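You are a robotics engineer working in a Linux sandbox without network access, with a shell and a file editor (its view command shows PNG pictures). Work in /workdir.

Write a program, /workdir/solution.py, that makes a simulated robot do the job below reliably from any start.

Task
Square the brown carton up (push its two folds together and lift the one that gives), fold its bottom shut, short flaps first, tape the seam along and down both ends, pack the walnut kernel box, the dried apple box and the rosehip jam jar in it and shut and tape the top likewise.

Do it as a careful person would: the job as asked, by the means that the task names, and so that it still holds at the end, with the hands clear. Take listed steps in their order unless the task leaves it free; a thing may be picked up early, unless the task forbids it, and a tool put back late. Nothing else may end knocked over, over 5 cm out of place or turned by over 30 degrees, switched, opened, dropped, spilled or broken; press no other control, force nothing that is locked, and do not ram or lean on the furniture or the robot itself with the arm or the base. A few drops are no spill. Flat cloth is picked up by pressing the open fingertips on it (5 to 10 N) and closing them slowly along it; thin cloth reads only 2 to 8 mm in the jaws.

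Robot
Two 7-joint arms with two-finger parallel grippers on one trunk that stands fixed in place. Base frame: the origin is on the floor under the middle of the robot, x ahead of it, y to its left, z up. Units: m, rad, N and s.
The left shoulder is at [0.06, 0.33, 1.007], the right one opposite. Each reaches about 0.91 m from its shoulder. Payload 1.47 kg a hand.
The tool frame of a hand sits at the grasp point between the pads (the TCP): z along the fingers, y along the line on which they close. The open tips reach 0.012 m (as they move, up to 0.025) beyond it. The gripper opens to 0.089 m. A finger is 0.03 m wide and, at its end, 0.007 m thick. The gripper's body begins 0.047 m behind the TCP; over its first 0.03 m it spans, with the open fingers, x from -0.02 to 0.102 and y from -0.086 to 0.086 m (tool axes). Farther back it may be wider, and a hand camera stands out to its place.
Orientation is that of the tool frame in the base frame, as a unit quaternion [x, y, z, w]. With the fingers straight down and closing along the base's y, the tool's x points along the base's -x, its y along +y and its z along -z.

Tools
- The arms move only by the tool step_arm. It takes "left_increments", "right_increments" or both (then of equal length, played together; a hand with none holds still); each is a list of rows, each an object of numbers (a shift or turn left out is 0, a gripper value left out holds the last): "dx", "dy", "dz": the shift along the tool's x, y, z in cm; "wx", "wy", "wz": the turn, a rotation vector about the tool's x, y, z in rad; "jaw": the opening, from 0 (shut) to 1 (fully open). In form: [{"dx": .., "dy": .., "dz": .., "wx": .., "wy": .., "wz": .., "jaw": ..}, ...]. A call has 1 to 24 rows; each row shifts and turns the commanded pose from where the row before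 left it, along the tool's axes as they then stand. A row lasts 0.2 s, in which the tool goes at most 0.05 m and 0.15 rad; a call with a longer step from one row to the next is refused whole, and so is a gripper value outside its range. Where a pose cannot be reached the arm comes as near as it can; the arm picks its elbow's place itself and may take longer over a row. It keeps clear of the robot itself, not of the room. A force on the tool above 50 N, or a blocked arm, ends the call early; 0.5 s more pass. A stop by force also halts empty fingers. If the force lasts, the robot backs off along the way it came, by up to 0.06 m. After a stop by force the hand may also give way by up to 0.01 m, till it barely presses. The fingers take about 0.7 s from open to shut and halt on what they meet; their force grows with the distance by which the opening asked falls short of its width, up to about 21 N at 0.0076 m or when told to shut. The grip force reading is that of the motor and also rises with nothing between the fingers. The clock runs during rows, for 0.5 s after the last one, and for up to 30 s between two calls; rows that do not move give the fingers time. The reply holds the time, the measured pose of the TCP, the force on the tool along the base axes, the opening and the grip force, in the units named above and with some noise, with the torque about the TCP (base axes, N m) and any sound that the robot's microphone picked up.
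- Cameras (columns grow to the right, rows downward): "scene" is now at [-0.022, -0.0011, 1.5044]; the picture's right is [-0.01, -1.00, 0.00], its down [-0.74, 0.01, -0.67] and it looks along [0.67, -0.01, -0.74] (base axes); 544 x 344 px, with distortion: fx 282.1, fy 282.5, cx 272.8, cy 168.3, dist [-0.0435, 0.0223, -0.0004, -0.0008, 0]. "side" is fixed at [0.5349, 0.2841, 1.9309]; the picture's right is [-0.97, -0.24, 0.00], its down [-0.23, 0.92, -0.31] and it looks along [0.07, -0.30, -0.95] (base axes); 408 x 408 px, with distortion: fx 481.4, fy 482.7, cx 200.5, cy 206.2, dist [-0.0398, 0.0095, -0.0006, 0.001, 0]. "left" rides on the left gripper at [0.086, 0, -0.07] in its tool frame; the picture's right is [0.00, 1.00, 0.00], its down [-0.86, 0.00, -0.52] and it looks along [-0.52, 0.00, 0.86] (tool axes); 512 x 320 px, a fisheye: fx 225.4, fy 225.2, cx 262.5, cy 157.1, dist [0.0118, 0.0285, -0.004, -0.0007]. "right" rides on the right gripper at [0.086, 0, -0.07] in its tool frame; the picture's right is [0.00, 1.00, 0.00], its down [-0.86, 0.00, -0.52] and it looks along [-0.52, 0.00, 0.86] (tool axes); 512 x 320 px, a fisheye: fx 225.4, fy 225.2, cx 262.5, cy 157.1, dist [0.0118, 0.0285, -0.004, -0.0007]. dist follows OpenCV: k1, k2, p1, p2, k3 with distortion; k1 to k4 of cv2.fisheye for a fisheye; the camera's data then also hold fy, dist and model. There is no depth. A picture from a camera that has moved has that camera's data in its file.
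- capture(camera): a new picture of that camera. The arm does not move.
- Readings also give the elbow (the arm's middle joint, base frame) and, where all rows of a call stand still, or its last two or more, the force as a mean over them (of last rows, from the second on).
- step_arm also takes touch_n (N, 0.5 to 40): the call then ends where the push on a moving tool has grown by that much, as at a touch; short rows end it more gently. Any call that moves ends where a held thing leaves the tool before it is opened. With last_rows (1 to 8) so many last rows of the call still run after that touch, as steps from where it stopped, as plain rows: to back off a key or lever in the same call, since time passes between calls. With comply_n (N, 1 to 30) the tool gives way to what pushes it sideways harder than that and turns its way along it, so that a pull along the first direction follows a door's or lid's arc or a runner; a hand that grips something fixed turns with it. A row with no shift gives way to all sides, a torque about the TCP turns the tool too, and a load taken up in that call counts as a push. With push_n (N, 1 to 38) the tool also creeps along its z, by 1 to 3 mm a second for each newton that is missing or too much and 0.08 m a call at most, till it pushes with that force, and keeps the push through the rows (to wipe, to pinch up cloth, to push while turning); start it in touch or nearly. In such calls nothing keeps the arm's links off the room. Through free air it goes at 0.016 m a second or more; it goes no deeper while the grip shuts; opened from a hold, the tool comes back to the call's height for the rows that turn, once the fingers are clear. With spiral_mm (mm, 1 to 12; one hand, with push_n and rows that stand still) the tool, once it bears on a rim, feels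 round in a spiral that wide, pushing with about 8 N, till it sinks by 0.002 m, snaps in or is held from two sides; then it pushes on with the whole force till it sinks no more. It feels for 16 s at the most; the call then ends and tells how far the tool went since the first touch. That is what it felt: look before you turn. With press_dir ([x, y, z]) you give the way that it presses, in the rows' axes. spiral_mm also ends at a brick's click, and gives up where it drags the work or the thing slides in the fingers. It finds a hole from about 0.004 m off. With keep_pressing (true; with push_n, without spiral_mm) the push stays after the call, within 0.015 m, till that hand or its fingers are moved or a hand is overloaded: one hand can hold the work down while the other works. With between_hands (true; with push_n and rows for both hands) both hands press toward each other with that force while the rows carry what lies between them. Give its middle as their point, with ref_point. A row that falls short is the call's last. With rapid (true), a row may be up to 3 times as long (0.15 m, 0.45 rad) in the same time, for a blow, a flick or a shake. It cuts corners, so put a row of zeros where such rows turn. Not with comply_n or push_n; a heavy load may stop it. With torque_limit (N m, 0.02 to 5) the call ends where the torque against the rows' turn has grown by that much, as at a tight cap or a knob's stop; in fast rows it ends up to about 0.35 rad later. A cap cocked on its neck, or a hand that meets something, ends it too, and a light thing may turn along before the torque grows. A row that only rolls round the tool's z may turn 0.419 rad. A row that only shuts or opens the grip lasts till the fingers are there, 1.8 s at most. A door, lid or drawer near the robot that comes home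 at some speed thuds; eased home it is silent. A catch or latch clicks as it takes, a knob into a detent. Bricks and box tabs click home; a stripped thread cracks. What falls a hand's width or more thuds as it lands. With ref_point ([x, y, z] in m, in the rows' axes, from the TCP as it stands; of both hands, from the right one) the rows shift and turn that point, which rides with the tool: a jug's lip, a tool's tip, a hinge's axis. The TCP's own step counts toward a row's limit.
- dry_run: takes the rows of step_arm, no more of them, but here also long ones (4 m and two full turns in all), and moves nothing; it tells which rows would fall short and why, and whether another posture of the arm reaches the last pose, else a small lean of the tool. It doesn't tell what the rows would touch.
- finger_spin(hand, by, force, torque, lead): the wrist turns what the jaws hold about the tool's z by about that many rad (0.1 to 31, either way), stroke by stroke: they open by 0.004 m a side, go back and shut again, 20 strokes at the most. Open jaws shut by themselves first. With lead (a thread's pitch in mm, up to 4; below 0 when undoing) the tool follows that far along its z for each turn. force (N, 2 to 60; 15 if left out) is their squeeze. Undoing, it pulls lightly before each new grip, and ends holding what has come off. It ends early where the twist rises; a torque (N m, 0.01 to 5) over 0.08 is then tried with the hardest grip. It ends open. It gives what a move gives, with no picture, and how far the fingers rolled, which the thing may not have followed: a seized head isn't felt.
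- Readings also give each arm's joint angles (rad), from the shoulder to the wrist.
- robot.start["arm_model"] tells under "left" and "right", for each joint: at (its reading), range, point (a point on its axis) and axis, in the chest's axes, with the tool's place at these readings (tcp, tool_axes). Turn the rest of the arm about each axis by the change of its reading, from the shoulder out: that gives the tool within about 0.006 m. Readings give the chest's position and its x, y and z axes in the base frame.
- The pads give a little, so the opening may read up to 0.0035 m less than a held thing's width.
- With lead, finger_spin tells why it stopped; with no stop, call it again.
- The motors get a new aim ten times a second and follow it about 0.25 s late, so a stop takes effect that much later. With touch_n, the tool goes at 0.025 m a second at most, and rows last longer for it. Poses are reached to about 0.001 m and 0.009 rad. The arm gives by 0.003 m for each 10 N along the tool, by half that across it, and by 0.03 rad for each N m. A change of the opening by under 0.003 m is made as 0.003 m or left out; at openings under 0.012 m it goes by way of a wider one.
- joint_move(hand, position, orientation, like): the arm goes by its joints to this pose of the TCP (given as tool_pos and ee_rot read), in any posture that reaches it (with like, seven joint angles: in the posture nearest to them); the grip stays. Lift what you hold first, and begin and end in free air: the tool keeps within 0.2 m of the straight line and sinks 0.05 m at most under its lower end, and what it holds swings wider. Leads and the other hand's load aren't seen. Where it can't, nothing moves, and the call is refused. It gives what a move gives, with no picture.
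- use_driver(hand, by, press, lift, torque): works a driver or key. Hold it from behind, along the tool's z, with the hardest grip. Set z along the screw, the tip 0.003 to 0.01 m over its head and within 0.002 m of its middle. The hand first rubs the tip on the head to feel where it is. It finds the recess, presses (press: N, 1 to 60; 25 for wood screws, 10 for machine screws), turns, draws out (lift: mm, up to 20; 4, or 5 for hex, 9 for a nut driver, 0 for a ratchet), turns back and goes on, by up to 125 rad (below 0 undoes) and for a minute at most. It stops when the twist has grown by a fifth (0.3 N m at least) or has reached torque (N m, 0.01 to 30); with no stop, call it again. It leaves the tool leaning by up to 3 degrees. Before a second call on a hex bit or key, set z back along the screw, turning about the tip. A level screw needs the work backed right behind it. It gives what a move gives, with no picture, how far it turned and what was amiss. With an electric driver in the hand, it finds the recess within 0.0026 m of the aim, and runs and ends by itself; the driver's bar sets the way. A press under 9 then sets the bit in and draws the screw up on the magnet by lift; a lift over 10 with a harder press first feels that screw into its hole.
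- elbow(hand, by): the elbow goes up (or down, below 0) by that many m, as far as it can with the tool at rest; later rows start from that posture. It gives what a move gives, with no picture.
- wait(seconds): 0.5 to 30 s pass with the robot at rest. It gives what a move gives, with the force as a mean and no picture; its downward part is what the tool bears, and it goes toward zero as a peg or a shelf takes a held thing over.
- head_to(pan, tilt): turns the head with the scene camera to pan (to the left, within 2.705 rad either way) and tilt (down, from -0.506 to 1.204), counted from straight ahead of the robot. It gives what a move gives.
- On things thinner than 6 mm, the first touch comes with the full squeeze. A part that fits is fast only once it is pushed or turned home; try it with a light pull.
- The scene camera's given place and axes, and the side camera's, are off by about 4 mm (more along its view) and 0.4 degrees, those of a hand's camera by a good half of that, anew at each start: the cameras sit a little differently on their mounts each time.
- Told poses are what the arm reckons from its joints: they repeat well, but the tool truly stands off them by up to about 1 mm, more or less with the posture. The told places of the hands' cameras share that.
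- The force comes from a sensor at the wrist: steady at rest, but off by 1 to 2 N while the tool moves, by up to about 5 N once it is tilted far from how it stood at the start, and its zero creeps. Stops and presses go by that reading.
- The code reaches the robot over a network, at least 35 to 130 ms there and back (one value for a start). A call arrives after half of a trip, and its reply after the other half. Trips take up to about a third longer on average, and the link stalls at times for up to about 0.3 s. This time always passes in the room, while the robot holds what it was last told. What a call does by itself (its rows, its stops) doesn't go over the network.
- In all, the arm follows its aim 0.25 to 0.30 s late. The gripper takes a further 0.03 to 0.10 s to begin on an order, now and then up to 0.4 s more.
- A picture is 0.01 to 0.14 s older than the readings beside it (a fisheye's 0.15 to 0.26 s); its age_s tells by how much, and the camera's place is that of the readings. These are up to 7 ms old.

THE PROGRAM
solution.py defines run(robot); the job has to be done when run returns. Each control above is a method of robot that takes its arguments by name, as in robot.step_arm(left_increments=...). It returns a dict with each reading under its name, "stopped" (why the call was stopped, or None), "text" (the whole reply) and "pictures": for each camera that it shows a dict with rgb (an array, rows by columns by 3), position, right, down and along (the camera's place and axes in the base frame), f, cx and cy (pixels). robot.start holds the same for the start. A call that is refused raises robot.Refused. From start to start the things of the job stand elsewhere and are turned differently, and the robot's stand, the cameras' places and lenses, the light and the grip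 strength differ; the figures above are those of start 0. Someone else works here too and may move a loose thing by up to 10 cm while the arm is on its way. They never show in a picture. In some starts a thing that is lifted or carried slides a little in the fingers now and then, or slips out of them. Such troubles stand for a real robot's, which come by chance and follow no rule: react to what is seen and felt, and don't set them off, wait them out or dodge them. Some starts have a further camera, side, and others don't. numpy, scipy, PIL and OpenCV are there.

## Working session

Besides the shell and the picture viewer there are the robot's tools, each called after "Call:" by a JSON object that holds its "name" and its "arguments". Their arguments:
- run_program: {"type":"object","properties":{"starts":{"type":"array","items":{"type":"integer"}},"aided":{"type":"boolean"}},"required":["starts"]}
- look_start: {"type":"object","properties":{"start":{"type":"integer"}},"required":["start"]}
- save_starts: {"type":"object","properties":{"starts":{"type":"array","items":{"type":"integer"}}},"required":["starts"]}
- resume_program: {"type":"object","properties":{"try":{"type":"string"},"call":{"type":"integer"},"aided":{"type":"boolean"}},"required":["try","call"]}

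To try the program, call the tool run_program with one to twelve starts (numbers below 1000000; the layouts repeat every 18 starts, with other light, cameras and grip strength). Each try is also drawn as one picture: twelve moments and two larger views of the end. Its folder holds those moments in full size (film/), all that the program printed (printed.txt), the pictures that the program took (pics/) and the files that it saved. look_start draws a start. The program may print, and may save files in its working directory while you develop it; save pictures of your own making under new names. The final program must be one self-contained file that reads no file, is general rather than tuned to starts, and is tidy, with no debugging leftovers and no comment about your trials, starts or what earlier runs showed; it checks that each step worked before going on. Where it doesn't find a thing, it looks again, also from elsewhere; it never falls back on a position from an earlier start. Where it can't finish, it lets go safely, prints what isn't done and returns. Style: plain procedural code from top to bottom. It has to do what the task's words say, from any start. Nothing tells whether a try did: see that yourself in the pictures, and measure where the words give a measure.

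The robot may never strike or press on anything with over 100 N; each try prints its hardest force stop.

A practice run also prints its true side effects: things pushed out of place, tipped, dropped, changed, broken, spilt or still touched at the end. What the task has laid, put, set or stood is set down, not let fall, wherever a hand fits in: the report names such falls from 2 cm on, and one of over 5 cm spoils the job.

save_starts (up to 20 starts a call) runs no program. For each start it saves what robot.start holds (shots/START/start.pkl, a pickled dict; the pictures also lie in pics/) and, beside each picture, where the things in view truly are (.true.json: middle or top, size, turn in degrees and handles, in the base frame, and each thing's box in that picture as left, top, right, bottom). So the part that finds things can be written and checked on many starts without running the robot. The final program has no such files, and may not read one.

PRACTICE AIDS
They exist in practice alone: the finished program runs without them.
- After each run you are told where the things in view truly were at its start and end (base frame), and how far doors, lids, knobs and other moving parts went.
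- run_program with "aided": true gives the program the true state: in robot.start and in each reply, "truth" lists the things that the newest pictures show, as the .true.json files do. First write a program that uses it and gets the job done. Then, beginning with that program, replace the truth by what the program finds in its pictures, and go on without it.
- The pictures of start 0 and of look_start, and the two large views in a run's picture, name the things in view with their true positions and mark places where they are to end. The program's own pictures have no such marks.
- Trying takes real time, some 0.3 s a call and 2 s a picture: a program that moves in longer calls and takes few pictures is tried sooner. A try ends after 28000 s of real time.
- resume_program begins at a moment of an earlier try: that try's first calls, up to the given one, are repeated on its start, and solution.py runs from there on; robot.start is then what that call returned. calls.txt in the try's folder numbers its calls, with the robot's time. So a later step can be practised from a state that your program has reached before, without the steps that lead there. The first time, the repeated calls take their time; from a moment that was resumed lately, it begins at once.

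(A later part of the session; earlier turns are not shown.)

```bash
cd /workdir; cat src/a_core.py
```

```text
"""Makes up a flat carton, tapes its bottom, packs three goods in it and tapes its top.

A pose is a pair (position, rotation matrix) in the base frame. The carton's axes are
ex (across the seam, away from the robot) and ey (along the seam, to the left).
"""
import re
from contextlib import suppress

import cv2
import numpy as np
from scipy.spatial.transform import Rotation

X, Y, Z = np.eye(3)
HANDS = ('left', 'right')
TIP = np.array([0, 0, 0.025])           # end of the shut fingers, in the tool's axes
CAMERA = np.array([0.086, 0, -0.07])     # the hand camera, in the tool's axes
FULL_JAW = 0.0887
ARM_LENGTH = 0.635                      # from the shoulder to the wrist, nearly stretched

TABLE = 0.74
LENGTH, WIDTH, HEIGHT, FLAP = 0.2, 0.143, 0.096, 0.07
WALL_SPAN = 0.14                        # a short wall, from crease to crease
BOTTOM_UP, UPRIGHT = 0.167, 0.098       # height of the upper creases over the table
FLOOR = 0.008                           # height of the inner bottom over the table
BOARD = TABLE + 0.009
SPOT, SPOT_HEADING = np.array([0.61, -0.2, TABLE]), 54     # where both arms can work on the standing carton
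GUN_SPOT = np.array([0.68, -0.53, TABLE])     # where the tape gun has room to turn round its middle
CARTON, GUN, JAR = 'carton', 'tape gun', 'rosehip jam jar'
GOODS = {'walnut kernel box': (0.085, 0.052, 0.040),
         'dried apple box': (0.095, 0.055, 0.036),
         JAR: (0.052, 0.052, 0.064)}
PINCH, PACKING_SLIDE = 0.015, 0.065
SPLAY_MOST, SPLAY, SPLAY_REST = -108, -82, -57      # the near top flap: overbent, held open, let go
LYING_TILT, GUN_TILT = 8, 3             # the fingers lean toward the tape gun's head: as it lies, as it hangs
ROLLER = np.array([0.186, 0.034, 0.003])    # the gun's roller from the grasp point: ahead, to the right, down
HUB = np.array([0.082, -0.028, -0.023])     # the top of the roll's hub, likewise
TOE = np.array([0.193, 0, 0.032])           # the front end of its plate, likewise
GUN_MIDDLE = 0.045                          # how far ahead of the grasp point its middle is
TAPING_POSTURE = np.array([-0.9, 1.0, 0.9, 1.4, 1.0, 0.8, 1.5])    # from these joint angles the right arm gets round the carton
ROLLER_RADIUS, HUB_RADIUS, ROLL_RADIUS = 0.012, 0.037, 0.054
COLOURS = {'red': (0.85, 0.26, 0.25, 0.13), 'green': (-0.14, 0.52, 0.14, 0.17),     # log(R/G), log(G/B) and their spreads
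           'gold': (0.24, 0.9, 0.14, 0.22), 'jam': (0.68, 0.42, 0.18, 0.16),
           'blue': (-0.3, -0.3, 0.22, 0.18), 'orange': (0.53, 0.95, 0.14, 0.25)}

link = {}       # the robot and what it told last
aim = {}        # the commanded pose of each hand
arms = {}       # the joints of each arm
laden = {}      # what each hand holds
seen = {}       # the place and heading in which each thing was seen last
heard = set()   # the sounds that were picked up
borrowed = {}   # where the tape gun lay and how it sat in the hand, until it is laid back


class GiveUp(Exception):
    """A step of the job cannot be done."""


# ---------------------------------------------------------------- geometry

def vec(*values):
    return np.array(values, float)


def unit(v):
    return np.asarray(v, float) / np.linalg.norm(v)


def sin(degrees):
    return np.sin(np.radians(degrees))


def cos(degrees):
    return np.cos(np.radians(degrees))


def turn(axis, degrees):
    return cv2.Rodrigues(np.asarray(axis, float) * np.radians(degrees))[0]


def turn_vector(rotation):
    return Rotation.from_matrix(rotation).as_rotvec()


def heading_of(v):
    return float(np.degrees(np.arctan2(v[1], v[0])))


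def wrap(degrees, period=360):
    return (degrees + period / 2) % period - period / 2


def pointing(heading, down=0):
    return vec(cos(heading) * cos(down), sin(heading) * cos(down), -sin(down))


def axes(heading):
    return pointing(heading), pointing(heading + 90)


def tool(fingers, camera):
    """The orientation with the fingers along one direction and the camera toward another."""
    z = unit(fingers)
    y = unit(np.cross(z, camera))
    return np.column_stack([np.cross(y, z), y, z])


def placed(point, rotation, spot=TIP):
    """The pose that brings a spot of the tool to a point."""
    return point - rotation @ spot, rotation


def tip_on(point, normal, rotation):
    """The pose in which the shut fingertips touch a face at a point."""
    half = 0.015 * abs(normal @ rotation[:, 0]) + 0.006 * abs(normal @ rotation[:, 1])
    return placed(point + half * normal, rotation)


def shifted(pose, by):
    return pose[0] + by, pose[1]


def backed(pose, by):
    return pose[0] - by * pose[1][:, 2], pose[1]


def tip_reach(width):
    """How far the fingertips reach beyond the grasp point at an opening."""
    return float(np.interp(width, [0, 0.02, 0.04, 0.06, 0.075, FULL_JAW],
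                           [0.025, 0.0245, 0.023, 0.02, 0.0165, 0.012]))


def between(a, b, part):
    swing = Rotation.from_rotvec(turn_vector(a[1].T @ b[1]) * part).as_matrix()
    return a[0] + (b[0] - a[0]) * part, a[1] @ swing


def steps_needed(a, b, step, swing):
    return max(1, int(np.ceil(max(np.linalg.norm(b[0] - a[0]) / step,
                                  np.linalg.norm(turn_vector(a[1].T @ b[1])) / swing))))


# ---------------------------------------------------------------- the arms

def read_arms(start):
    chest = np.array(start['chest position'])
    for hand, model in start['arm_model'].items():
        arms[hand] = dict(at=np.array(model['at']), limits=np.array(model['range']),
                          points=np.array(model['point']) + chest,
                          axes=np.array([unit(a) for a in model['axis']]),
                          tcp=np.array(model['tcp']) + chest,
                          rotation=Rotation.from_matrix(np.array(model['tool_axes']).T).as_matrix())


def forward(hand, joints):
    """The tool's pose and the joints' points and axes at these joint angles."""
    arm = arms[hand]
    rotation, shift = np.eye(3), np.zeros(3)
    points, directions = np.zeros((7, 3)), np.zeros((7, 3))
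    for i in range(7):
        points[i], directions[i] = rotation @ arm['points'][i] + shift, rotation @ arm['axes'][i]
        swing = cv2.Rodrigues(directions[i] * (joints[i] - arm['at'][i]))[0]
        rotation, shift = swing @ rotation, swing @ (shift - points[i]) + points[i]
    return (rotation @ arm['tcp'] + shift, rotation @ arm['rotation']), points, directions


def elbow_axes(hand, points):
    """Up and outward, seen across the line from the shoulder to the wrist."""
    line = unit(points[5] - points[1])
    up = unit(Z - line * line[2])
    return up, np.cross(up, line) * (1 if hand == 'left' else -1)


def solve(hand, target, joints, rounds=15, elbow=None):
    """The joint angles nearest to the given ones that reach a pose, and by how much they miss it.

    With elbow, the elbow also leans outward by that many degrees.
    """
    for _ in range(rounds):
        (position, rotation), points, directions = forward(hand, joints)
        error = np.r_[target[0] - position, 0.3 * turn_vector(target[1] @ rotation.T)]
        jacobian = np.vstack([np.cross(directions, position - points).T, 0.3 * directions.T])
        if elbow is not None:
            up, outward = elbow_axes(hand, points)
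            across = outward * cos(elbow) - up * sin(elbow)
            error = np.r_[error, (points[1] - points[3]) @ across]
            jacobian = np.vstack([jacobian, np.r_[np.cross(directions[:3], points[3] - points[:3]) @ across, np.zeros(4)]])
        miss = np.linalg.norm(error)
        if miss < 2e-4:
            break
        change = jacobian.T @ np.linalg.solve(jacobian @ jacobian.T + (1e-5 + 0.02 * miss) * np.eye(len(error)), error)
        joints = joints + change * min(1, 0.4 / np.abs(change).max())
    return joints, miss


def postures(hand, pose):
    """Joint angles for a pose, with the elbow more or less outward and the wrist bent either way."""
    reach = backed(pose, 0.29)[0] - arms[hand]['points'][1]
    inward = np.radians(heading_of(reach)) * (-1 if hand == 'left' else 1)
    for elbow in (10, 25, 42, 60):
        joints, miss = solve(hand, pose, vec(inward - 0.6, 0.6, 0.8, 1.7, -0.5, 1, 0), 60, elbow)
        flipped, flipped_miss = solve(hand, pose, joints * vec(1, 1, 1, 1, 1, -1, 1) + np.pi * vec(0, 0, 0, 0, 1, 0, 1), 60, elbow)
        for found, error in ((joints, miss), (flipped, flipped_miss)):
            if error < 1e-3:
                yield wrap(found, 2 * np.pi)


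def ease(hand, joints, path):
    """How far, at the worst, the arm stays from its limits, its dead points and the table along a path."""
    low, high = arms[hand]['limits'].T
    worst = []
    for last, target in zip(path[:1] + path, path):
        count = steps_needed(last, target, 0.04, 0.2)
        for i in range(count):
            joints, miss = solve(hand, between(last, target, (i + 1) / count), joints)
            if miss > 1e-3:
                return -1
            points = forward(hand, joints)[1]
            up, outward = elbow_axes(hand, points)
            lean = np.arctan2((points[3] - points[1]) @ outward, (points[3] - points[1]) @ up)
            worst.append(min((joints - low).min(), (high - joints).min(), joints[3] - 0.5, lean + 0.35, 1.75 - lean,
                             0.15 + abs(joints[1]), 0.15 + abs(joints[5]),
                             10 * max(0.45 - points[5, 0], points[5, 2] - TABLE - 0.125)))
    return min(worst) + 0.1 * np.mean(worst)


# ---------------------------------------------------------------- moving

def call(name, **arguments):
    reply = getattr(link['robot'], name)(**arguments)
    if name != 'capture':
        link['reply'] = reply
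        heard.update(re.findall(r'\w+', ' '.join(re.findall('heard:(.*)', reply['text']))))
    return reply


def reading(hand, name):
    return link['reply'][hand + '_' + name]


def pose_of(hand):
    return np.array(reading(hand, 'tool_pos')), Rotation.from_quat(reading(hand, 'ee_rot')).as_matrix()


def force_on(hand):
    return np.array(reading(hand, 'wrist_force'))


def tip_of(hand):
    position, rotation = pose_of(hand)
    return position + rotation @ TIP


def rows_to(hand, poses, jaw):
    """The rows that take a hand's commanded pose through these poses."""
    rows = []
    for target in poses:
        position, rotation = aim[hand]
        values = np.r_[100 * rotation.T @ (target[0] - position), turn_vector(rotation.T @ target[1])]
        rows.append(dict(zip(('dx', 'dy', 'dz', 'wx', 'wy', 'wz'), np.round(values, 6).tolist())))
        if jaw is not None:
            rows[-1]['jaw'] = min(1.0, float(jaw) / FULL_JAW)
        aim[hand] = target
    return rows


def left_below(hand):
    """Notes that what a hand held has to be looked for below it. The goods may then stand on the board or beside it."""
    name = laden.pop(hand)
    place, heading = seen[name]
    seen[name] = np.r_[aim[hand][0][:2], (TABLE + BOARD) / 2 if name in GOODS else place[2]], heading
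    return name


def trouble_of(stop):
    """Words for a stop."""
    for hand in laden:
        if 'left the tool' in stop and (hand + ' hand' in stop or len(laden) == 1):
            return 'the %s slipped from the fingers' % left_below(hand)
    return 'the arms were stopped: ' + stop


def move(left=None, right=None, step=0.04, swing=0.13, rest=0, left_jaw=None, right_jaw=None, touch=None):
    """Takes each hand through its poses, in step with the other. True if a touch ended it."""
    paths = {hand: path if isinstance(path, list) else [path]
             for hand, path in zip(HANDS, (left, right)) if path is not None}
    jaws = dict(left=left_jaw, right=right_jaw)
    for hand in HANDS:
        if jaws[hand]:
            laden.pop(hand, None)
    poses, last = {hand: [] for hand in paths}, dict(aim)
    for i in range(max(len(path) for path in paths.values())):
        targets = {hand: path[min(i, len(path) - 1)] for hand, path in paths.items()}
        count = max(steps_needed(last[hand], targets[hand], step, swing) for hand in paths)
        for hand in paths:
            poses[hand] += [between(last[hand], targets[hand], (j + 1) / count) for j in range(count)]
        last = targets
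    for hand in paths:
        poses[hand] += [last[hand]] * rest
    for first in range(0, len(poses[hand]), 24):
        arguments = {hand + '_increments': rows_to(hand, poses[hand][first:first + 24], jaws[hand]) for hand in paths}
        reply = call('step_arm', **arguments, **({} if touch is None else {'touch_n': touch}))
        stop, wanted = reply['stopped'], dict(aim)
        if stop:
            aim.update({hand: pose_of(hand) for hand in HANDS})
        for hand, name in laden.items():
            if name != CARTON and reading(hand, 'width') < 0.008:
                raise GiveUp('the %s slipped from the fingers' % left_below(hand))
        if stop:
            if touch is not None and 'as was asked' in stop:
                return True
            if 'left the tool' not in stop or any(hand + ' hand' in stop for hand in laden):
                raise GiveUp(trouble_of(stop))
            done = first + int(re.search(r'\d+', stop)[0]) - 1
            remaining = [poses[hand][done:] if hand in paths else wanted[hand] for hand in HANDS]
            return move(*remaining, step, swing, 0, left_jaw, right_jaw, touch)
        for hand in paths:
            if hand + ' hand out of reach' in reply['text']:
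                aim[hand] = pose_of(hand)
                if np.linalg.norm(wanted[hand][0] - aim[hand][0]) > 0.015:
                    raise GiveUp('the %s hand cannot reach its place' % hand)
    return False


def go(hand, path, jaw=None, **options):
    return move(**{hand: path, hand + '_jaw': jaw}, **options)


def shift(hand, by, **options):
    return go(hand, shifted(aim[hand], by), **options)


def grip(hand, opening):
    """Sets the jaws, waits for them and tells their opening."""
    go(hand, aim[hand], jaw=opening, rest=5)
    return reading(hand, 'width')


def take(hand, name, least, most):
    """Shuts the jaws on a thing, and checks by their opening that they have it."""
    if not least < grip(hand, 0) < most:
        raise GiveUp('the %s hand missed the %s' % (hand, name))
    laden[hand] = name


def feel(hand, by, force=2.0):
    """Moves slowly until the hand touches something. True if it did. The other hand keeps its push."""
    other = HANDS[hand == 'left']
    pushing_toward = aim[other]
    touched = shift(hand, by, step=0.003, touch=force)
    if np.linalg.norm(pushing_toward[0] - aim[other][0]) > 0.002:
        go(other, pushing_toward, step=0.005)
    return touched


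def steady_force(hand):
    go(hand, aim[hand], rest=3)
    return force_on(hand)


def press(hand, direction, force, zero, depth=0.03):
    """Leans along a direction until the hand pushes with this force. True if it does."""
    gone = 0
    for _ in range(8):
        missing = force + (force_on(hand) - zero) @ direction
        if abs(missing) < 1.5:
            return True
        more = float(np.clip(0.0007 * missing, -0.008, min(0.008, depth - gone)))
        gone += more
        shift(hand, more * direction, step=0.004, rest=3)
    return False


def lowest(hand, joints):
    """The height of the lowest part of the hand, or of the tape gun in it."""
    position, rotation = forward(hand, joints)[0]
    spots = [2 * TIP, 1.2 * CAMERA, vec(0, 0.08, -0.06), vec(0, -0.08, -0.06)]
    if hand == 'right' and hand in laden:
        spots.append(turn(Y, -GUN_TILT) @ TOE)
    return position[2] + min(rotation[2] @ spot for spot in spots)


def swing_to(hand, goal):
    """Takes the arm through free air to these joint angles. Where the hand would dip on the way, the shoulder lifts it."""
    for step in (0.6, 0.3, 0.15, 0.15):
        start = np.array(reading(hand, 'joint angles'))

        def way(part, lift):
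            return start + (goal - start) * part - lift * sin(180 * part) * np.eye(7)[1]

        floor = min(lowest(hand, start), lowest(hand, goal), 1.0) - 0.01
        lift = max(np.arange(0, 1.1, 0.1), key=lambda lift: min(
            [floor] + [lowest(hand, way(part, lift)) for part in np.linspace(0.1, 0.9, 9)]))
        count = int(max(np.abs(goal - start).max(), 4 * lift) / step) + 1
        for joints in (way((i + 1) / count, lift) for i in range(count)):
            pose = forward(hand, joints)[0]
            try:
                reply = call('joint_move', hand=hand, position=pose[0].tolist(), like=joints.tolist(),
                             orientation=Rotation.from_matrix(pose[1]).as_quat().tolist())
            except link['robot'].Refused as refusal:
                note('refused', hand, joints, refusal)
                if step > 0.15:
                    break
                continue
            aim[hand] = pose
            if reply['stopped']:
                aim.update({hand: pose_of(hand) for hand in HANDS})
                raise GiveUp(trouble_of(reply['stopped']))
        if np.abs(goal - reading(hand, 'joint angles')).max() < 0.25:
            return
    raise GiveUp('the %s arm did not get into its posture' % hand)


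def plan(hand, paths):
    """The ease of the easiest of these paths, its number and the best posture to begin it in."""
    choices = [(ease(hand, joints, path), i, joints) for i, path in enumerate(paths) for joints in postures(hand, path[0])]
    return max(choices, key=lambda choice: choice[0], default=(-1, 0, None))


def enter(hand, *paths):
    """Swings the arm to the start of the easiest of these paths, in the best posture for it. Tells which."""
    score, i, joints = plan(hand, paths)
    if score < 0.06 or link.get("verbose"): note('enter', hand, i, score, joints)
    if score < 0:
        raise GiveUp('the %s hand cannot reach its work' % hand)
    swing_to(hand, joints)
    return i


def rise(hand, height=1.08):
    """Lifts the hand, and draws it in as far as the arm's length asks."""
    lift = max(0, height - aim[hand][0][2]) * Z
    points = forward(hand, reading(hand, 'joint angles'))[1]
    wrist = points[5] + lift - points[1]
    excess = np.linalg.norm(wrist[:2]) - np.sqrt(ARM_LENGTH ** 2 - wrist[2] ** 2)
    shift(hand, lift - max(0, excess) * pointing(heading_of(wrist)))


def park(hand):
    """Lifts the hand clear and swings it out of the head camera's view."""
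    rise(hand)
    swing_to(hand, vec(-1.3, 0.25, 0.8, 1.7, -0.2, 1.5, -0.4))


def let_go(hand):
    """Lowers what the hand holds until it rests, and opens the fingers."""
    feel(hand, min(0, TABLE + 0.005 - tip_of(hand)[2]) * Z)
    if laden[hand] != CARTON:
        left_below(hand)
    grip(hand, reading(hand, 'width') + 0.014)


def withdraw(hand):
    """Lifts the hand clear. It lets go of what it holds, but for the tape gun, which it lifts only near the carton."""
    if laden.get(hand) == GUN:
        if aim[hand][0][1] > GUN_SPOT[1] + 0.08:
            rise(hand, 1.16)
        return
    if hand in laden:
        let_go(hand)
    if aim[hand][0][2] < 1.0:
        go(hand, backed(aim[hand], 0.05), step=0.02)
        rise(hand, 1.04)


def attempt(hands, step, *arguments):
    """Does a step. If it goes wrong, takes these hands clear and begins it anew."""
    for tries_left in (3, 2, 1, 0):
        try:
            return step(*arguments)
        except GiveUp as trouble:
            if not tries_left:
                raise
            print('Trying again, because %s.' % trouble)
            for hand in hands:
                with suppress(GiveUp):
                    withdraw(hand)


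def view_from(hand, point, distance=0.31):
    """Brings the hand's camera to a clear view of a point."""
    outward = heading_of(point - arms[hand]['points'][1])
    for lean in (15, 30, 45):
        views = [[placed(point - distance * pointing(heading, 105 - lean),
                         tool(pointing(heading, 90 - lean), pointing(heading)), CAMERA)]
                 for heading in outward + vec(0, -25, 25)]
        if plan(hand, views)[0] > 0.3:
            break
    enter(hand, *views)
```

```bash
cd /workdir; cat src/c_job.py | sed -n 1,430p
```

```text
# ---------------------------------------------------------------- squaring the carton

def fold_arc(angle):
    """The way from the lower crease of the right wall to its upper one."""
    return WALL_SPAN * (Z * sin(angle) - Y * cos(angle))


def leaning(fold, angle):
    """The pose in which the right fingertips hold the right wall at an angle to the table."""
    lean, over = np.interp(angle, [30, 100], [0, 22]), np.interp(angle, [80, 110], [0, 1])
    point = fold - LENGTH * Y - 0.008 * X + (0.007 * over - 0.004) * Z + fold_arc(angle) * (1 - 0.09 * over)
    return placed(point - 0.003 * (Y * sin(angle) + Z * cos(angle)),
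                  tool(-Z * cos(lean) + Y * sin(lean) + 0.15 * X, X), vec(0, -0.006, 0.025))


def push_folds(place, heading):
    """Pushes the two folds together and lifts the right one.

    On the way the carton is turned square to the table and slid clear of the goods.
    """
    ex, ey = axes(heading)
    fold = place + (LENGTH / 2 - 0.001) * ey
    middle = fold - (LENGTH + WALL_SPAN) / 2 * ey
    end = middle + (LENGTH + WALL_SPAN) / 2 * Y
    room = min([seen[name][0][1] - 0.045 - end[1] for name in GOODS if abs(seen[name][0][0] - end[0]) < 0.17], default=1)
    slide = vec(0.65 - end[0], -np.clip(0.125 - room, 0, 0.07), 0)

    def carried(pose, part=1):
        swing = turn(Z, -heading * part)
        return middle + swing @ (pose[0] - middle) + slide * part, swing @ pose[1]

    left_spot, right_spot = vec(-0.008, 0.006, 0.025), vec(-0.008, -0.006, 0.025)
    left = placed(fold - 0.015 * ex + 0.005 * ey, tool(-Z - 0.16 * ey + 0.27 * ex, ex), left_spot)
    right = placed(fold - 0.015 * ex - (LENGTH + WALL_SPAN + 0.012) * ey,
                   tool(-Z - 0.09 * ey + 0.18 * ex, ex), right_spot)
    leant = tool(-Z - 0.7 * Y + 0.2 * X, X)
    enter('left', [shifted(left, 0.2 * Z - 0.04 * ex), left, carried(left), (carried(left)[0], leant)])
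    enter('right', [shifted(right, 0.2 * Z - 0.04 * ex), right, leaning(end + slide, 85), leaning(end + slide, 135)])
    move([shifted(left, 0.1 * Z), shifted(left, 0.02 * Z)], [shifted(right, 0.1 * Z), shifted(right, 0.02 * Z)],
         left_jaw=0, right_jaw=0, rest=1)
    correction = confirm(CARTON, lying_shape(2), *HANDS)[0] - place
    move(shifted(aim['left'], correction), shifted(aim['right'], correction))
    if not any(feel('left', (TABLE - 0.005 - tip_of('left')[2]) * Z) and tip_of('left')[2] < TABLE + 0.0055 for _ in range(2)):
        raise GiveUp('the left fingertips did not get down beside the fold')
    quiet('left tip', tip_of('left'))
    if feel('right', -0.0135 * Z) or not feel('right', 0.04 * ey, 4):
        raise GiveUp('the right fingertips did not find the fold')
    left, right = aim['left'], aim['right']

    def squeezed(angle, squeeze):
        part = np.clip((angle - 14) / 38, 0, 1)
        lift = turn(Z, heading) @ (fold_arc(angle) - fold_arc(2))
        return carried(shifted(left, -squeeze / 2 * ey), part), carried(shifted(right, lift + squeeze / 2 * ey), part)

    stages = [squeezed(*stage) for stage in ((3, 0.012), (5, 0.024), (8, 0.032), (14, 0.03), (22, 0.018),
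                                             (32, 0.01), (42, 0.007), (52, 0.005))]
    move([stage[0] for stage in stages], [stage[1] for stage in stages], step=0.006, rest=3)
    if not 2 < (force_on('left') - force_on('right'))[1] / 2 < 14:
        raise GiveUp('the fold did not give')
    go('left', placed(aim['left'][0] + aim['left'][1] @ left_spot + 0.004 * Z, leant, left_spot))
    go('right', [squeezed(angle, 0.004)[1] for angle in (62, 72, 80, 85)], step=0.01, rest=1)
    go('right', [squeezed(angle, 0.004)[1] for angle in (70, 55)], step=0.015)
    go('right', [shifted(aim['right'], fold_arc(angle) - fold_arc(55) - 0.002 * Y) for angle in (40, 25)], step=0.015)
    position, rotation = pose_of('left')
    move(shifted(aim['left'], 0.02 * Y + 0.1 * Z), shifted(aim['right'], -0.015 * Y))
    rise('left')
    seen[CARTON] = vec(end[0] + slide[0] + correction[0], (position + rotation @ left_spot)[1] - LENGTH / 2, TABLE), 0


def overbend_walls(place, angle):
    """Pins the lowest flap and leans the walls from their angle far past square, so that they spring back to it."""
    fold = place + LENGTH / 2 * Y
    pin = placed(fold - 0.125 * Y - (HEIGHT / 2 + FLAP - 0.015) * X + 0.009 * Z,
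                 tool(pointing(-15, 28), Z), vec(-0.015, 0, 0.025))
    before = shifted(pin, -0.04 * X)
    way = [shifted(before, 0.2 * Z + 0.06 * Y), shifted(before, 0.05 * Z), before]
    enter('left', way + [pin])
    go('left', way, jaw=0.012)
    go('left', pin, step=0.02)
    if not feel('left', -0.02 * Z, 3):
        raise GiveUp('the lowest flap was not found')
    pinning = shifted(aim['left'], -0.009 * Z - 0.004 * X)
    go('right', shifted(leaning(fold, angle - 3), -0.014 * Y))
    go('left', pinning, step=0.01, rest=3)
    zero = force_on('right')
    if not feel('right', 0.035 * Y, 3):
        raise GiveUp('the upper fold was not found')
    found = aim['right'][0] - leaning(fold, angle)[0] + 0.003 * Y
    go('right', [shifted(leaning(fold, angle), found * max(0, 1.3 - angle / 80))
                 for angle in range(angle + 4, 131, 10)], step=0.015, rest=3)
    for angle in range(133, 146, 3):
        go('right', leaning(fold, angle), rest=3)
        if np.linalg.norm(force_on('right') - zero) > 10:
            break
    go('right', [leaning(fold, angle) for angle in range(130, 59, -10)], step=0.02)
    shift('right', -0.03 * Y + 0.06 * Z)
    go('left', [shifted(pin, 0.004 * Z), before], step=0.02)
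    go('left', [shifted(before, -0.03 * X), shifted(before, -0.03 * X + 0.25 * Z + 0.06 * Y)])
    park('right')


def square_up():
    """Makes the flat carton a square tube, and checks that it stays one."""
    push_folds(*find(CARTON, lying_shape(2), 'right'))
    overbend_walls(seen[CARTON][0], 26)
    pictures = look('left')
    if not sight(CARTON, lying_shape(85), pictures):
        raise GiveUp('the carton did not stay square')


def stand_carton():
    """Takes the lying tube by its uppermost flap and stands it, bottom up, at the work spot."""
    place, heading = seen[CARTON]
    spot, spot_heading = SPOT, SPOT_HEADING
    ex, ey = axes(heading)
    middle = place + 0.0745 * Z - 0.006 * ey
    reach, along = HEIGHT / 2 + FLAP - 0.008, 0.04
    edge = middle + WIDTH / 2 * Z - reach * ex + along * ey
    end = spot + WIDTH / 2 * axes(spot_heading)[0] + along * axes(spot_heading)[1]
    paths = []
    for slant in (-15, -30, -42):
        pinch = edge, tool(pointing(heading + slant), -ey)
        path = [shifted(backed(pinch, 0.07), 0.17 * Z), backed(pinch, 0.07), pinch]
        for part in np.linspace(0, 1, 7):
            position = edge + (end - edge) * part ** 2
            position[2] = TABLE + 0.025 + (reach + HEIGHT / 2 + FLAP) * sin(90 * part) + WIDTH * cos(90 * part)
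            path.append((position, turn(Z, (spot_heading - heading) * part ** 2) @ turn(ey, 90 * part) @ pinch[1]))
        paths.append(path)
    path = paths[enter('left', *paths)]
    go('left', path[1], jaw=0.04)
    confirm(CARTON, lying_shape(85), 'left')
    go('left', path[2], step=0.02)
    take('left', CARTON, 0.002, 0.007)
    go('left', path[3:], step=0.02, swing=0.09)
    shift('left', -0.012 * Z, rest=2)
    feel('left', -0.025 * Z, 1.5)
    grip('left', 0.035)
    go('left', backed(aim['left'], 0.07))
    rise('left')
    seen[CARTON] = SPOT, SPOT_HEADING
    if not sight(CARTON, standing_shape(BOTTOM_UP), look('left')):
        raise GiveUp('the carton does not stand')


# ---------------------------------------------------------------- folding the flaps

def flap_point(hinge, inward, angle, radius):
    """A point on a flap's outer face and that face's normal. The angle counts inward from upright."""
    normal = Z * sin(angle) - inward * cos(angle)
    return hinge + radius * (inward * sin(angle) + Z * cos(angle)) + 0.0015 * normal, normal


def pushing(top, heading, side, angle):
    """The pose in which a hand holds its short flap at an angle; side is 1 for the left, -1 for the right."""
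    ex, ey = axes(heading)
    rotation = tool(pointing(heading - 90, np.interp(angle, [30, 100, 114], [3, 19, 31])), Z) if side > 0 \
        else tool(-Z + np.interp(angle, [-22, 0], [0, 0.12]) * ey + np.interp(angle, [20, 70], [0.35, 0.12]) * ex, ex)
    return tip_on(*flap_point(top + side * LENGTH / 2 * ey - 0.004 * Z, -side * ey, angle, 0.056), rotation)


def twisting(top, heading, angle, along=0.083):
    """The pose in which the left hand has the end of the near long flap between its fingers."""
    ex, ey = axes(heading)
    outward = ex * sin(angle) + Z * cos(angle)
    return top - WIDTH / 2 * ex + 0.056 * outward + along * ey, tool(-ey, outward)


def drawing(top, heading, angle):
    """The pose in which the right fingertips hold the far long flap at an angle."""
    ex, ey = axes(heading)
    lean = np.interp(angle, [0, 80], [16, 0])
    point, normal = flap_point(top + WIDTH / 2 * ex, -ex, angle, np.interp(angle, [40, 90], [0.058, 0.052]))
    return tip_on(point, normal, tool(-Z * cos(lean) + ex * sin(lean) + 0.1 * ey, ex))


def closing(top, heading, angle):
    """The pose in which the nearer of the parted left fingertips holds the near long flap at an angle."""
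    ex, ey = axes(heading)
    point, _ = flap_point(top - WIDTH / 2 * ex + 0.065 * ey, ex, angle, 0.057)
    return placed(point + 0.0145 * ex, tool(pointing(heading - 90, 15 * sin(angle)), Z), vec(-0.015, 0, 0.0245))


def steadying(top, heading):
    """The pose in which the left fingertips hold the shut carton beside the seam."""
    ex, ey = axes(heading)
    return placed(top + 0.054 * ex + 0.02 * ey + 0.002 * Z, tool(pointing(heading - 130, 18), Z), vec(-0.015, 0, 0.025))


def reach_flaps(top, heading):
    """Brings both hands over the carton, in postures for all that follows until the tape is on."""
    ey = axes(heading)[1]
    enter('left', [shifted(pushing(top, heading, 1, -22), 0.12 * Z + 0.03 * ey), pushing(top, heading, 1, 114),
                   twisting(top, heading, 0, 0.138), twisting(top, heading, 62), closing(top, heading, 90),
                   steadying(top, heading)])
    enter('right', [shifted(pushing(top, heading, -1, -22), 0.09 * Z - 0.03 * axes(heading)[0]), pushing(top, heading, -1, 0),
                    pushing(top, heading, -1, 114), drawing(top, heading, -25), drawing(top, heading, 90)])


def fold_short_flaps(top, heading):
    """Pushes both short flaps in at once, a little past level."""
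    def both(*angles):
        return [[pushing(top, heading, side, angle) for angle in angles] for side in (1, -1)]

    move(*[[shifted(path[0], 0.05 * Z)] + path for path in both(-22)], left_jaw=0, right_jaw=0)
    move(*both(-15, 0, 15, 30, 45, 60, 75, 90, 100, 114), step=0.015, rest=4)
    pushes = [force_on(hand) for hand in HANDS]
    move(*both(100, 85, 65, 50), step=0.02)
    move(shifted(aim['left'], 0.03 * Z + 0.08 * axes(heading)[1]), shifted(aim['right'], 0.04 * Z), rest=4)
    quiet('short', [push - force_on(hand) for hand, push in zip(HANDS, pushes)])
    if any(np.linalg.norm(push - force_on(hand)) < 1 for hand, push in zip(HANDS, pushes)):
        raise GiveUp('a short flap was not felt')


def fold_long_flaps(top, heading, near_angle):
    """Draws the carton back to the work spot by the near long flap, and folds both long flaps over the short ones.

    Ends with the left fingertips holding the seam.
    """
    holding = SPOT + (top[2] - TABLE + 0.01) * Z + 0.028 * axes(SPOT_HEADING)[0], tool(-Z, axes(SPOT_HEADING)[0])
    move(twisting(top, heading, near_angle, 0.138), shifted(holding, 0.085 * Z - 0.015 * X), left_jaw=0.04, right_jaw=FULL_JAW, rest=2)
    go('left', twisting(top, heading, near_angle), step=0.02)
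    take('left', CARTON, 0.002, 0.007)
    seen[CARTON] = SPOT, SPOT_HEADING
    top, heading = top_of(top[2] - TABLE)
    go('left', twisting(top, heading, near_angle), step=0.005, swing=0.03, rest=1)
    go('right', [shifted(holding, 0.06 * Z), holding], step=0.015)
    go('left', [twisting(top, heading, angle) for angle in np.linspace(near_angle, 62, 9)], step=0.02, swing=0.08)
    shift('right', 0.085 * Z)
    go('right', [shifted(drawing(top, heading, -25), 0.04 * Z), drawing(top, heading, -25)], jaw=0, step=0.025)
    go('right', [drawing(top, heading, angle) for angle in range(-15, 91, 15)], step=0.015)
    shift('right', -0.002 * Z)
    go('left', [twisting(top, heading, angle) for angle in (50, 36)], step=0.01)
    grip('left', 0.022)
    go('left', closing(top, heading, 25), step=0.02)
    zero = steady_force('left')
    go('left', [closing(top, heading, angle) for angle in (30, 45, 60, 75, 90, 96)], step=0.015, rest=3)
    if not press('left', -Z, 13, zero):
        raise GiveUp('the long flaps are not held down')
    shift('right', 0.08 * Z)
    go('right', shifted(aim['right'], 0.08 * Z - 0.1 * Y - 0.05 * X))


def top_of(height):
    return seen[CARTON][0] + height * Z, seen[CARTON][1]


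def shut_flaps(height, near_angle):
    """Shuts the upper end, short flaps first, and keeps it shut with the left hand."""
    reach_flaps(*top_of(height))
    confirm(CARTON, standing_shape(height, (near_angle, 0, 0, 0)), *HANDS)
    fold_short_flaps(*top_of(height))
    if not sight(CARTON, standing_shape(height, (near_angle, 0, 56, 56)), look(*HANDS)):
        raise GiveUp('the carton with its short flaps folded was not seen')
    fold_long_flaps(*top_of(height), near_angle)
    if not sight(CARTON, standing_shape(height, (90, 90, 90, 90)), look(*HANDS), 0.03):
        raise GiveUp('the long flaps are not shut')


# ---------------------------------------------------------------- taping

def over_gun(hold):
    return [shifted(hold, 0.14 * Z - 0.02 * X), shifted(hold, 0.06 * Z), hold]


def tipped(middle, heading, pitch, slide=0):
    """The right hand's pose when it has tipped the tape gun, which lay with its middle here, up on its front end."""
    toe = np.r_[middle[:2], TABLE + np.interp(pitch, [45, 62], [0, 0.002])] + (TOE[0] - GUN_MIDDLE) * pointing(heading)
    position, rotation = placed(toe, tool(-Z, pointing(heading)) @ turn(Y, -pitch), TOE + slide * X)
    return position, rotation @ turn(Y, np.interp(pitch, [10, 45], [LYING_TILT, GUN_TILT]))


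def raising(handle, heading, slide=0):
    """The way on which the tape gun is slid to its spot, turned toward the robot and tipped up until it nearly hangs.

    Held out level, it would sag in the fingers.
    """
    middle, heading = handle + GUN_MIDDLE * pointing(heading), wrap(heading)
    turning = [(heading, 2)] + [(h, 2) for h in range(150, -31, -30)] + [(-60, 5), (-90, 10), (-115, 18)]
    stages = [stage for stage in turning if stage[0] <= heading] + [(-130, 30), (-135, 41), (-135, 52), (-135, 62)]
    return [tipped(middle, heading, pitch, slide) for pitch in (0, 2)] + [tipped(GUN_SPOT, *stage, slide) for stage in stages]


def fetch_gun(handle, heading):
    """Slides the tape gun to its spot with the fingers slanting as far as the arm's reach asks, and turns it away from the robot."""
    outward, ahead = heading_of(handle - arms['right']['points'][1]), pointing(heading)
    for part, lean in [(part, lean) for part in (1, 0.6, 0.3, 0) for lean in (0, 20, 40)]:
        rotations = [tool(pointing(outward, 90 - lean), side * ahead) for side in (1, -1)]
        offset = (TOE[2] + 0.01 * sin(lean)) * Z - (GUN_MIDDLE + 0.03) * ahead
        ways = [over_gun((np.r_[handle[:2], TABLE] + GUN_MIDDLE * ahead + offset, rotation))
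                + [(GUN_SPOT + turn(Z, by) @ offset, turn(Z, by) @ rotation) for by in np.linspace(0, -wrap(heading) * part, 6)]
                for rotation in rotations if rotation[2, 0] > -0.2]
        if plan('right', ways)[0] > 0.2:
            break
    way = ways[enter('right', *ways)]
    go('right', way[1], jaw=0.055)
    confirm(GUN, gun_shape(), 'right')
    go('right', way[2], step=0.015)
    take('right', GUN, 0.018, 0.036)
    go('right', way[3:], step=0.015, swing=0.1)
    grip('right', 0.055)
    heading = wrap(heading) * (1 - part)
    seen[GUN] = GUN_SPOT + TOE[2] * Z - GUN_MIDDLE * pointing(heading), heading
    withdraw('right')


def take_gun():
    """Takes the lying tape gun by its handle, and notes how it shows in the hand's camera when it sits right."""
    for _ in range(4):
        place = find(GUN, gun_shape(), 'right')
        way = raising(*place)
        way = over_gun(way[0]) + way
        if plan('right', [way])[0] > 0.2:
            break
        borrowed.setdefault('place', place)
        fetch_gun(*place)
    enter('right', way)
    go('right', way[1], jaw=0.045)
    place = confirm(GUN, gun_shape(), 'right')
    go('right', raising(*place)[0], step=0.02)
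    take('right', GUN, 0.018, 0.026)
    borrowed.setdefault('place', place)
    borrowed['seat'] = gun_in_hand()


def gun_seat(most_slide):
    """Where the roller is from the grasp point, and by what angle the fingers lean against the gun."""
    slide, tilt = gun_in_hand()
    slide, tilt = (slide - borrowed['seat'][0]) * (1, 0, 1), LYING_TILT + tilt - borrowed['seat'][1]
    if np.linalg.norm(slide) > most_slide or abs(tilt - GUN_TILT) > 9:
        raise GiveUp('the tape gun does not sit right in the hand')
    return ROLLER + slide, tilt


def lay_gun_back():
    """Brings the tape gun back to where it lay, from the hand or from where it has slipped to."""
    if not borrowed:
        return
    handle, heading = borrowed['place']
    if 'right' in laden:
        hanging = raising(handle, heading)[-1]
        over = shifted(hanging, max(0.09, aim['right'][0][2] - hanging[0][2]) * Z)
        swing_to('right', solve('right', over, TAPING_POSTURE, 60, 42)[0])
        go('right', shifted(hanging, 0.09 * Z), rest=1)
        feel('right', -0.105 * Z, 3)
        quiet('felt', aim['right'][0][2] - hanging[0][2])
        way = raising(handle, heading, (aim['right'][0][2] - hanging[0][2] + 0.003) / sin(62))[::-1]
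    else:
        take_gun()
        way = raising(*seen[GUN])[:2] + [tipped(GUN_SPOT, h, 2) for h in np.linspace(wrap(seen[GUN][1]), heading, 6)] \
            + raising(handle, heading)[1::-1]
    go('right', way, step=0.02, swing=0.1, rest=2)
    quiet('laid', force_on('right'))
    grip('right', 0.045)
    shift('right', 0.15 * Z)
    seen[GUN] = handle, heading
    confirm(GUN, gun_shape(), 'right')
    borrowed.clear()


def rolling(top, heading, roller, tilt, along, height, facing, slope, force):
    """The pose that presses the roller on the carton's outline with a force.

    The outline faces 0 on the right wall, 90 on top and 180 on the left wall. The slope is that of the handle.
    """
    ex, ey = axes(heading)
    normal = Z * sin(facing) - ey * cos(facing)
    position, rotation = placed(top + along * ey + height * Z + ROLLER_RADIUS * normal,
                                tool(ex, -ey * cos(slope) - Z * sin(slope)), roller)
    lever = unit(rotation @ roller)
    lengthwise = lever * (lever @ normal)
    return position - force * (0.0007 * lengthwise + 0.0022 * (normal - lengthwise)), rotation @ turn(Y, tilt)


def hold_down(top, heading):
    """Presses the left fingertips on the shut carton, beside the tape gun's way."""
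    aside = steadying(top, heading)
    go('left', shifted(aside, 0.012 * Z), step=0.02, jaw=0)
    zero = steady_force('left')
    go('left', shifted(aside, -0.008 * Z), step=0.005, rest=3)
    if not press('left', -Z, 15, zero):
        raise GiveUp('the carton is not held down')


def tape_seam(top, heading):
    """Rolls the tape up the right wall, along the seam and down the left wall, and cuts it."""
    ex, ey = axes(heading)
    end, face, tail = LENGTH / 2 + 0.002, 0.002, -0.057
    top, level, roller, tilt = top.copy(), top[2], ROLLER, GUN_TILT

    def poses(*places):
        return [rolling(top, heading, roller, tilt, *place) for place in places]

    def bear(place, step=0.006):
        """Rolls to a place and sets the push there. A push that twists the gun in the jaws is as hard as it can be."""
        normal = Z * sin(place[2]) - ey * cos(place[2])
        for _ in range(6):
            go('right', poses(place), step=step, rest=3)
            missing = place[4] - (force_on('right') - zero) @ normal
            quiet('bear', place, force_on('right') - zero, reading('right', 'width'))
            if abs(missing) < 0.15 * place[4] or 0 < missing and reading('right', 'width') > width + 0.0015:
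                return
            top[:] -= normal * np.clip(0.0012 * missing * (0.5 if place[2] == 90 else 1), -0.004, 0.004)
        raise GiveUp('the roller does not bear on the carton')

    def slid():
        """Whether the gun has slid since it was last looked at. If so, its new seat counts from now on."""
        nonlocal roller, tilt
        seat = gun_seat(0.04)
        if np.linalg.norm(seat[0] - roller) < 0.005:
            return False
        roller, tilt = seat
        return True

    entry, start = (-end - 0.07, tail + 0.02, 0, 104, 0), (-end - 0.02, tail, 0, 114, 0)
    go('right', poses(entry), step=0.03)
    swing_to('right', solve('right', poses(entry)[0], TAPING_POSTURE, 60, 42)[0])
    roller, tilt = gun_seat(0.014)
    go('right', poses(start), step=0.02, rest=3)
    zero, width = steady_force('right'), reading('right', 'width')
    heard.clear()
    for push in (5.5, 6.5):
        for height in (tail, -0.036, -0.015):
            bear((-end, height, 0, 114, push))
        if 'rip' in heard:
            break
        go('right', poses((-end - 0.02, -0.015, 0, 114, 0), start), step=0.01)
    else:
        raise GiveUp('the tape did not take hold')
```

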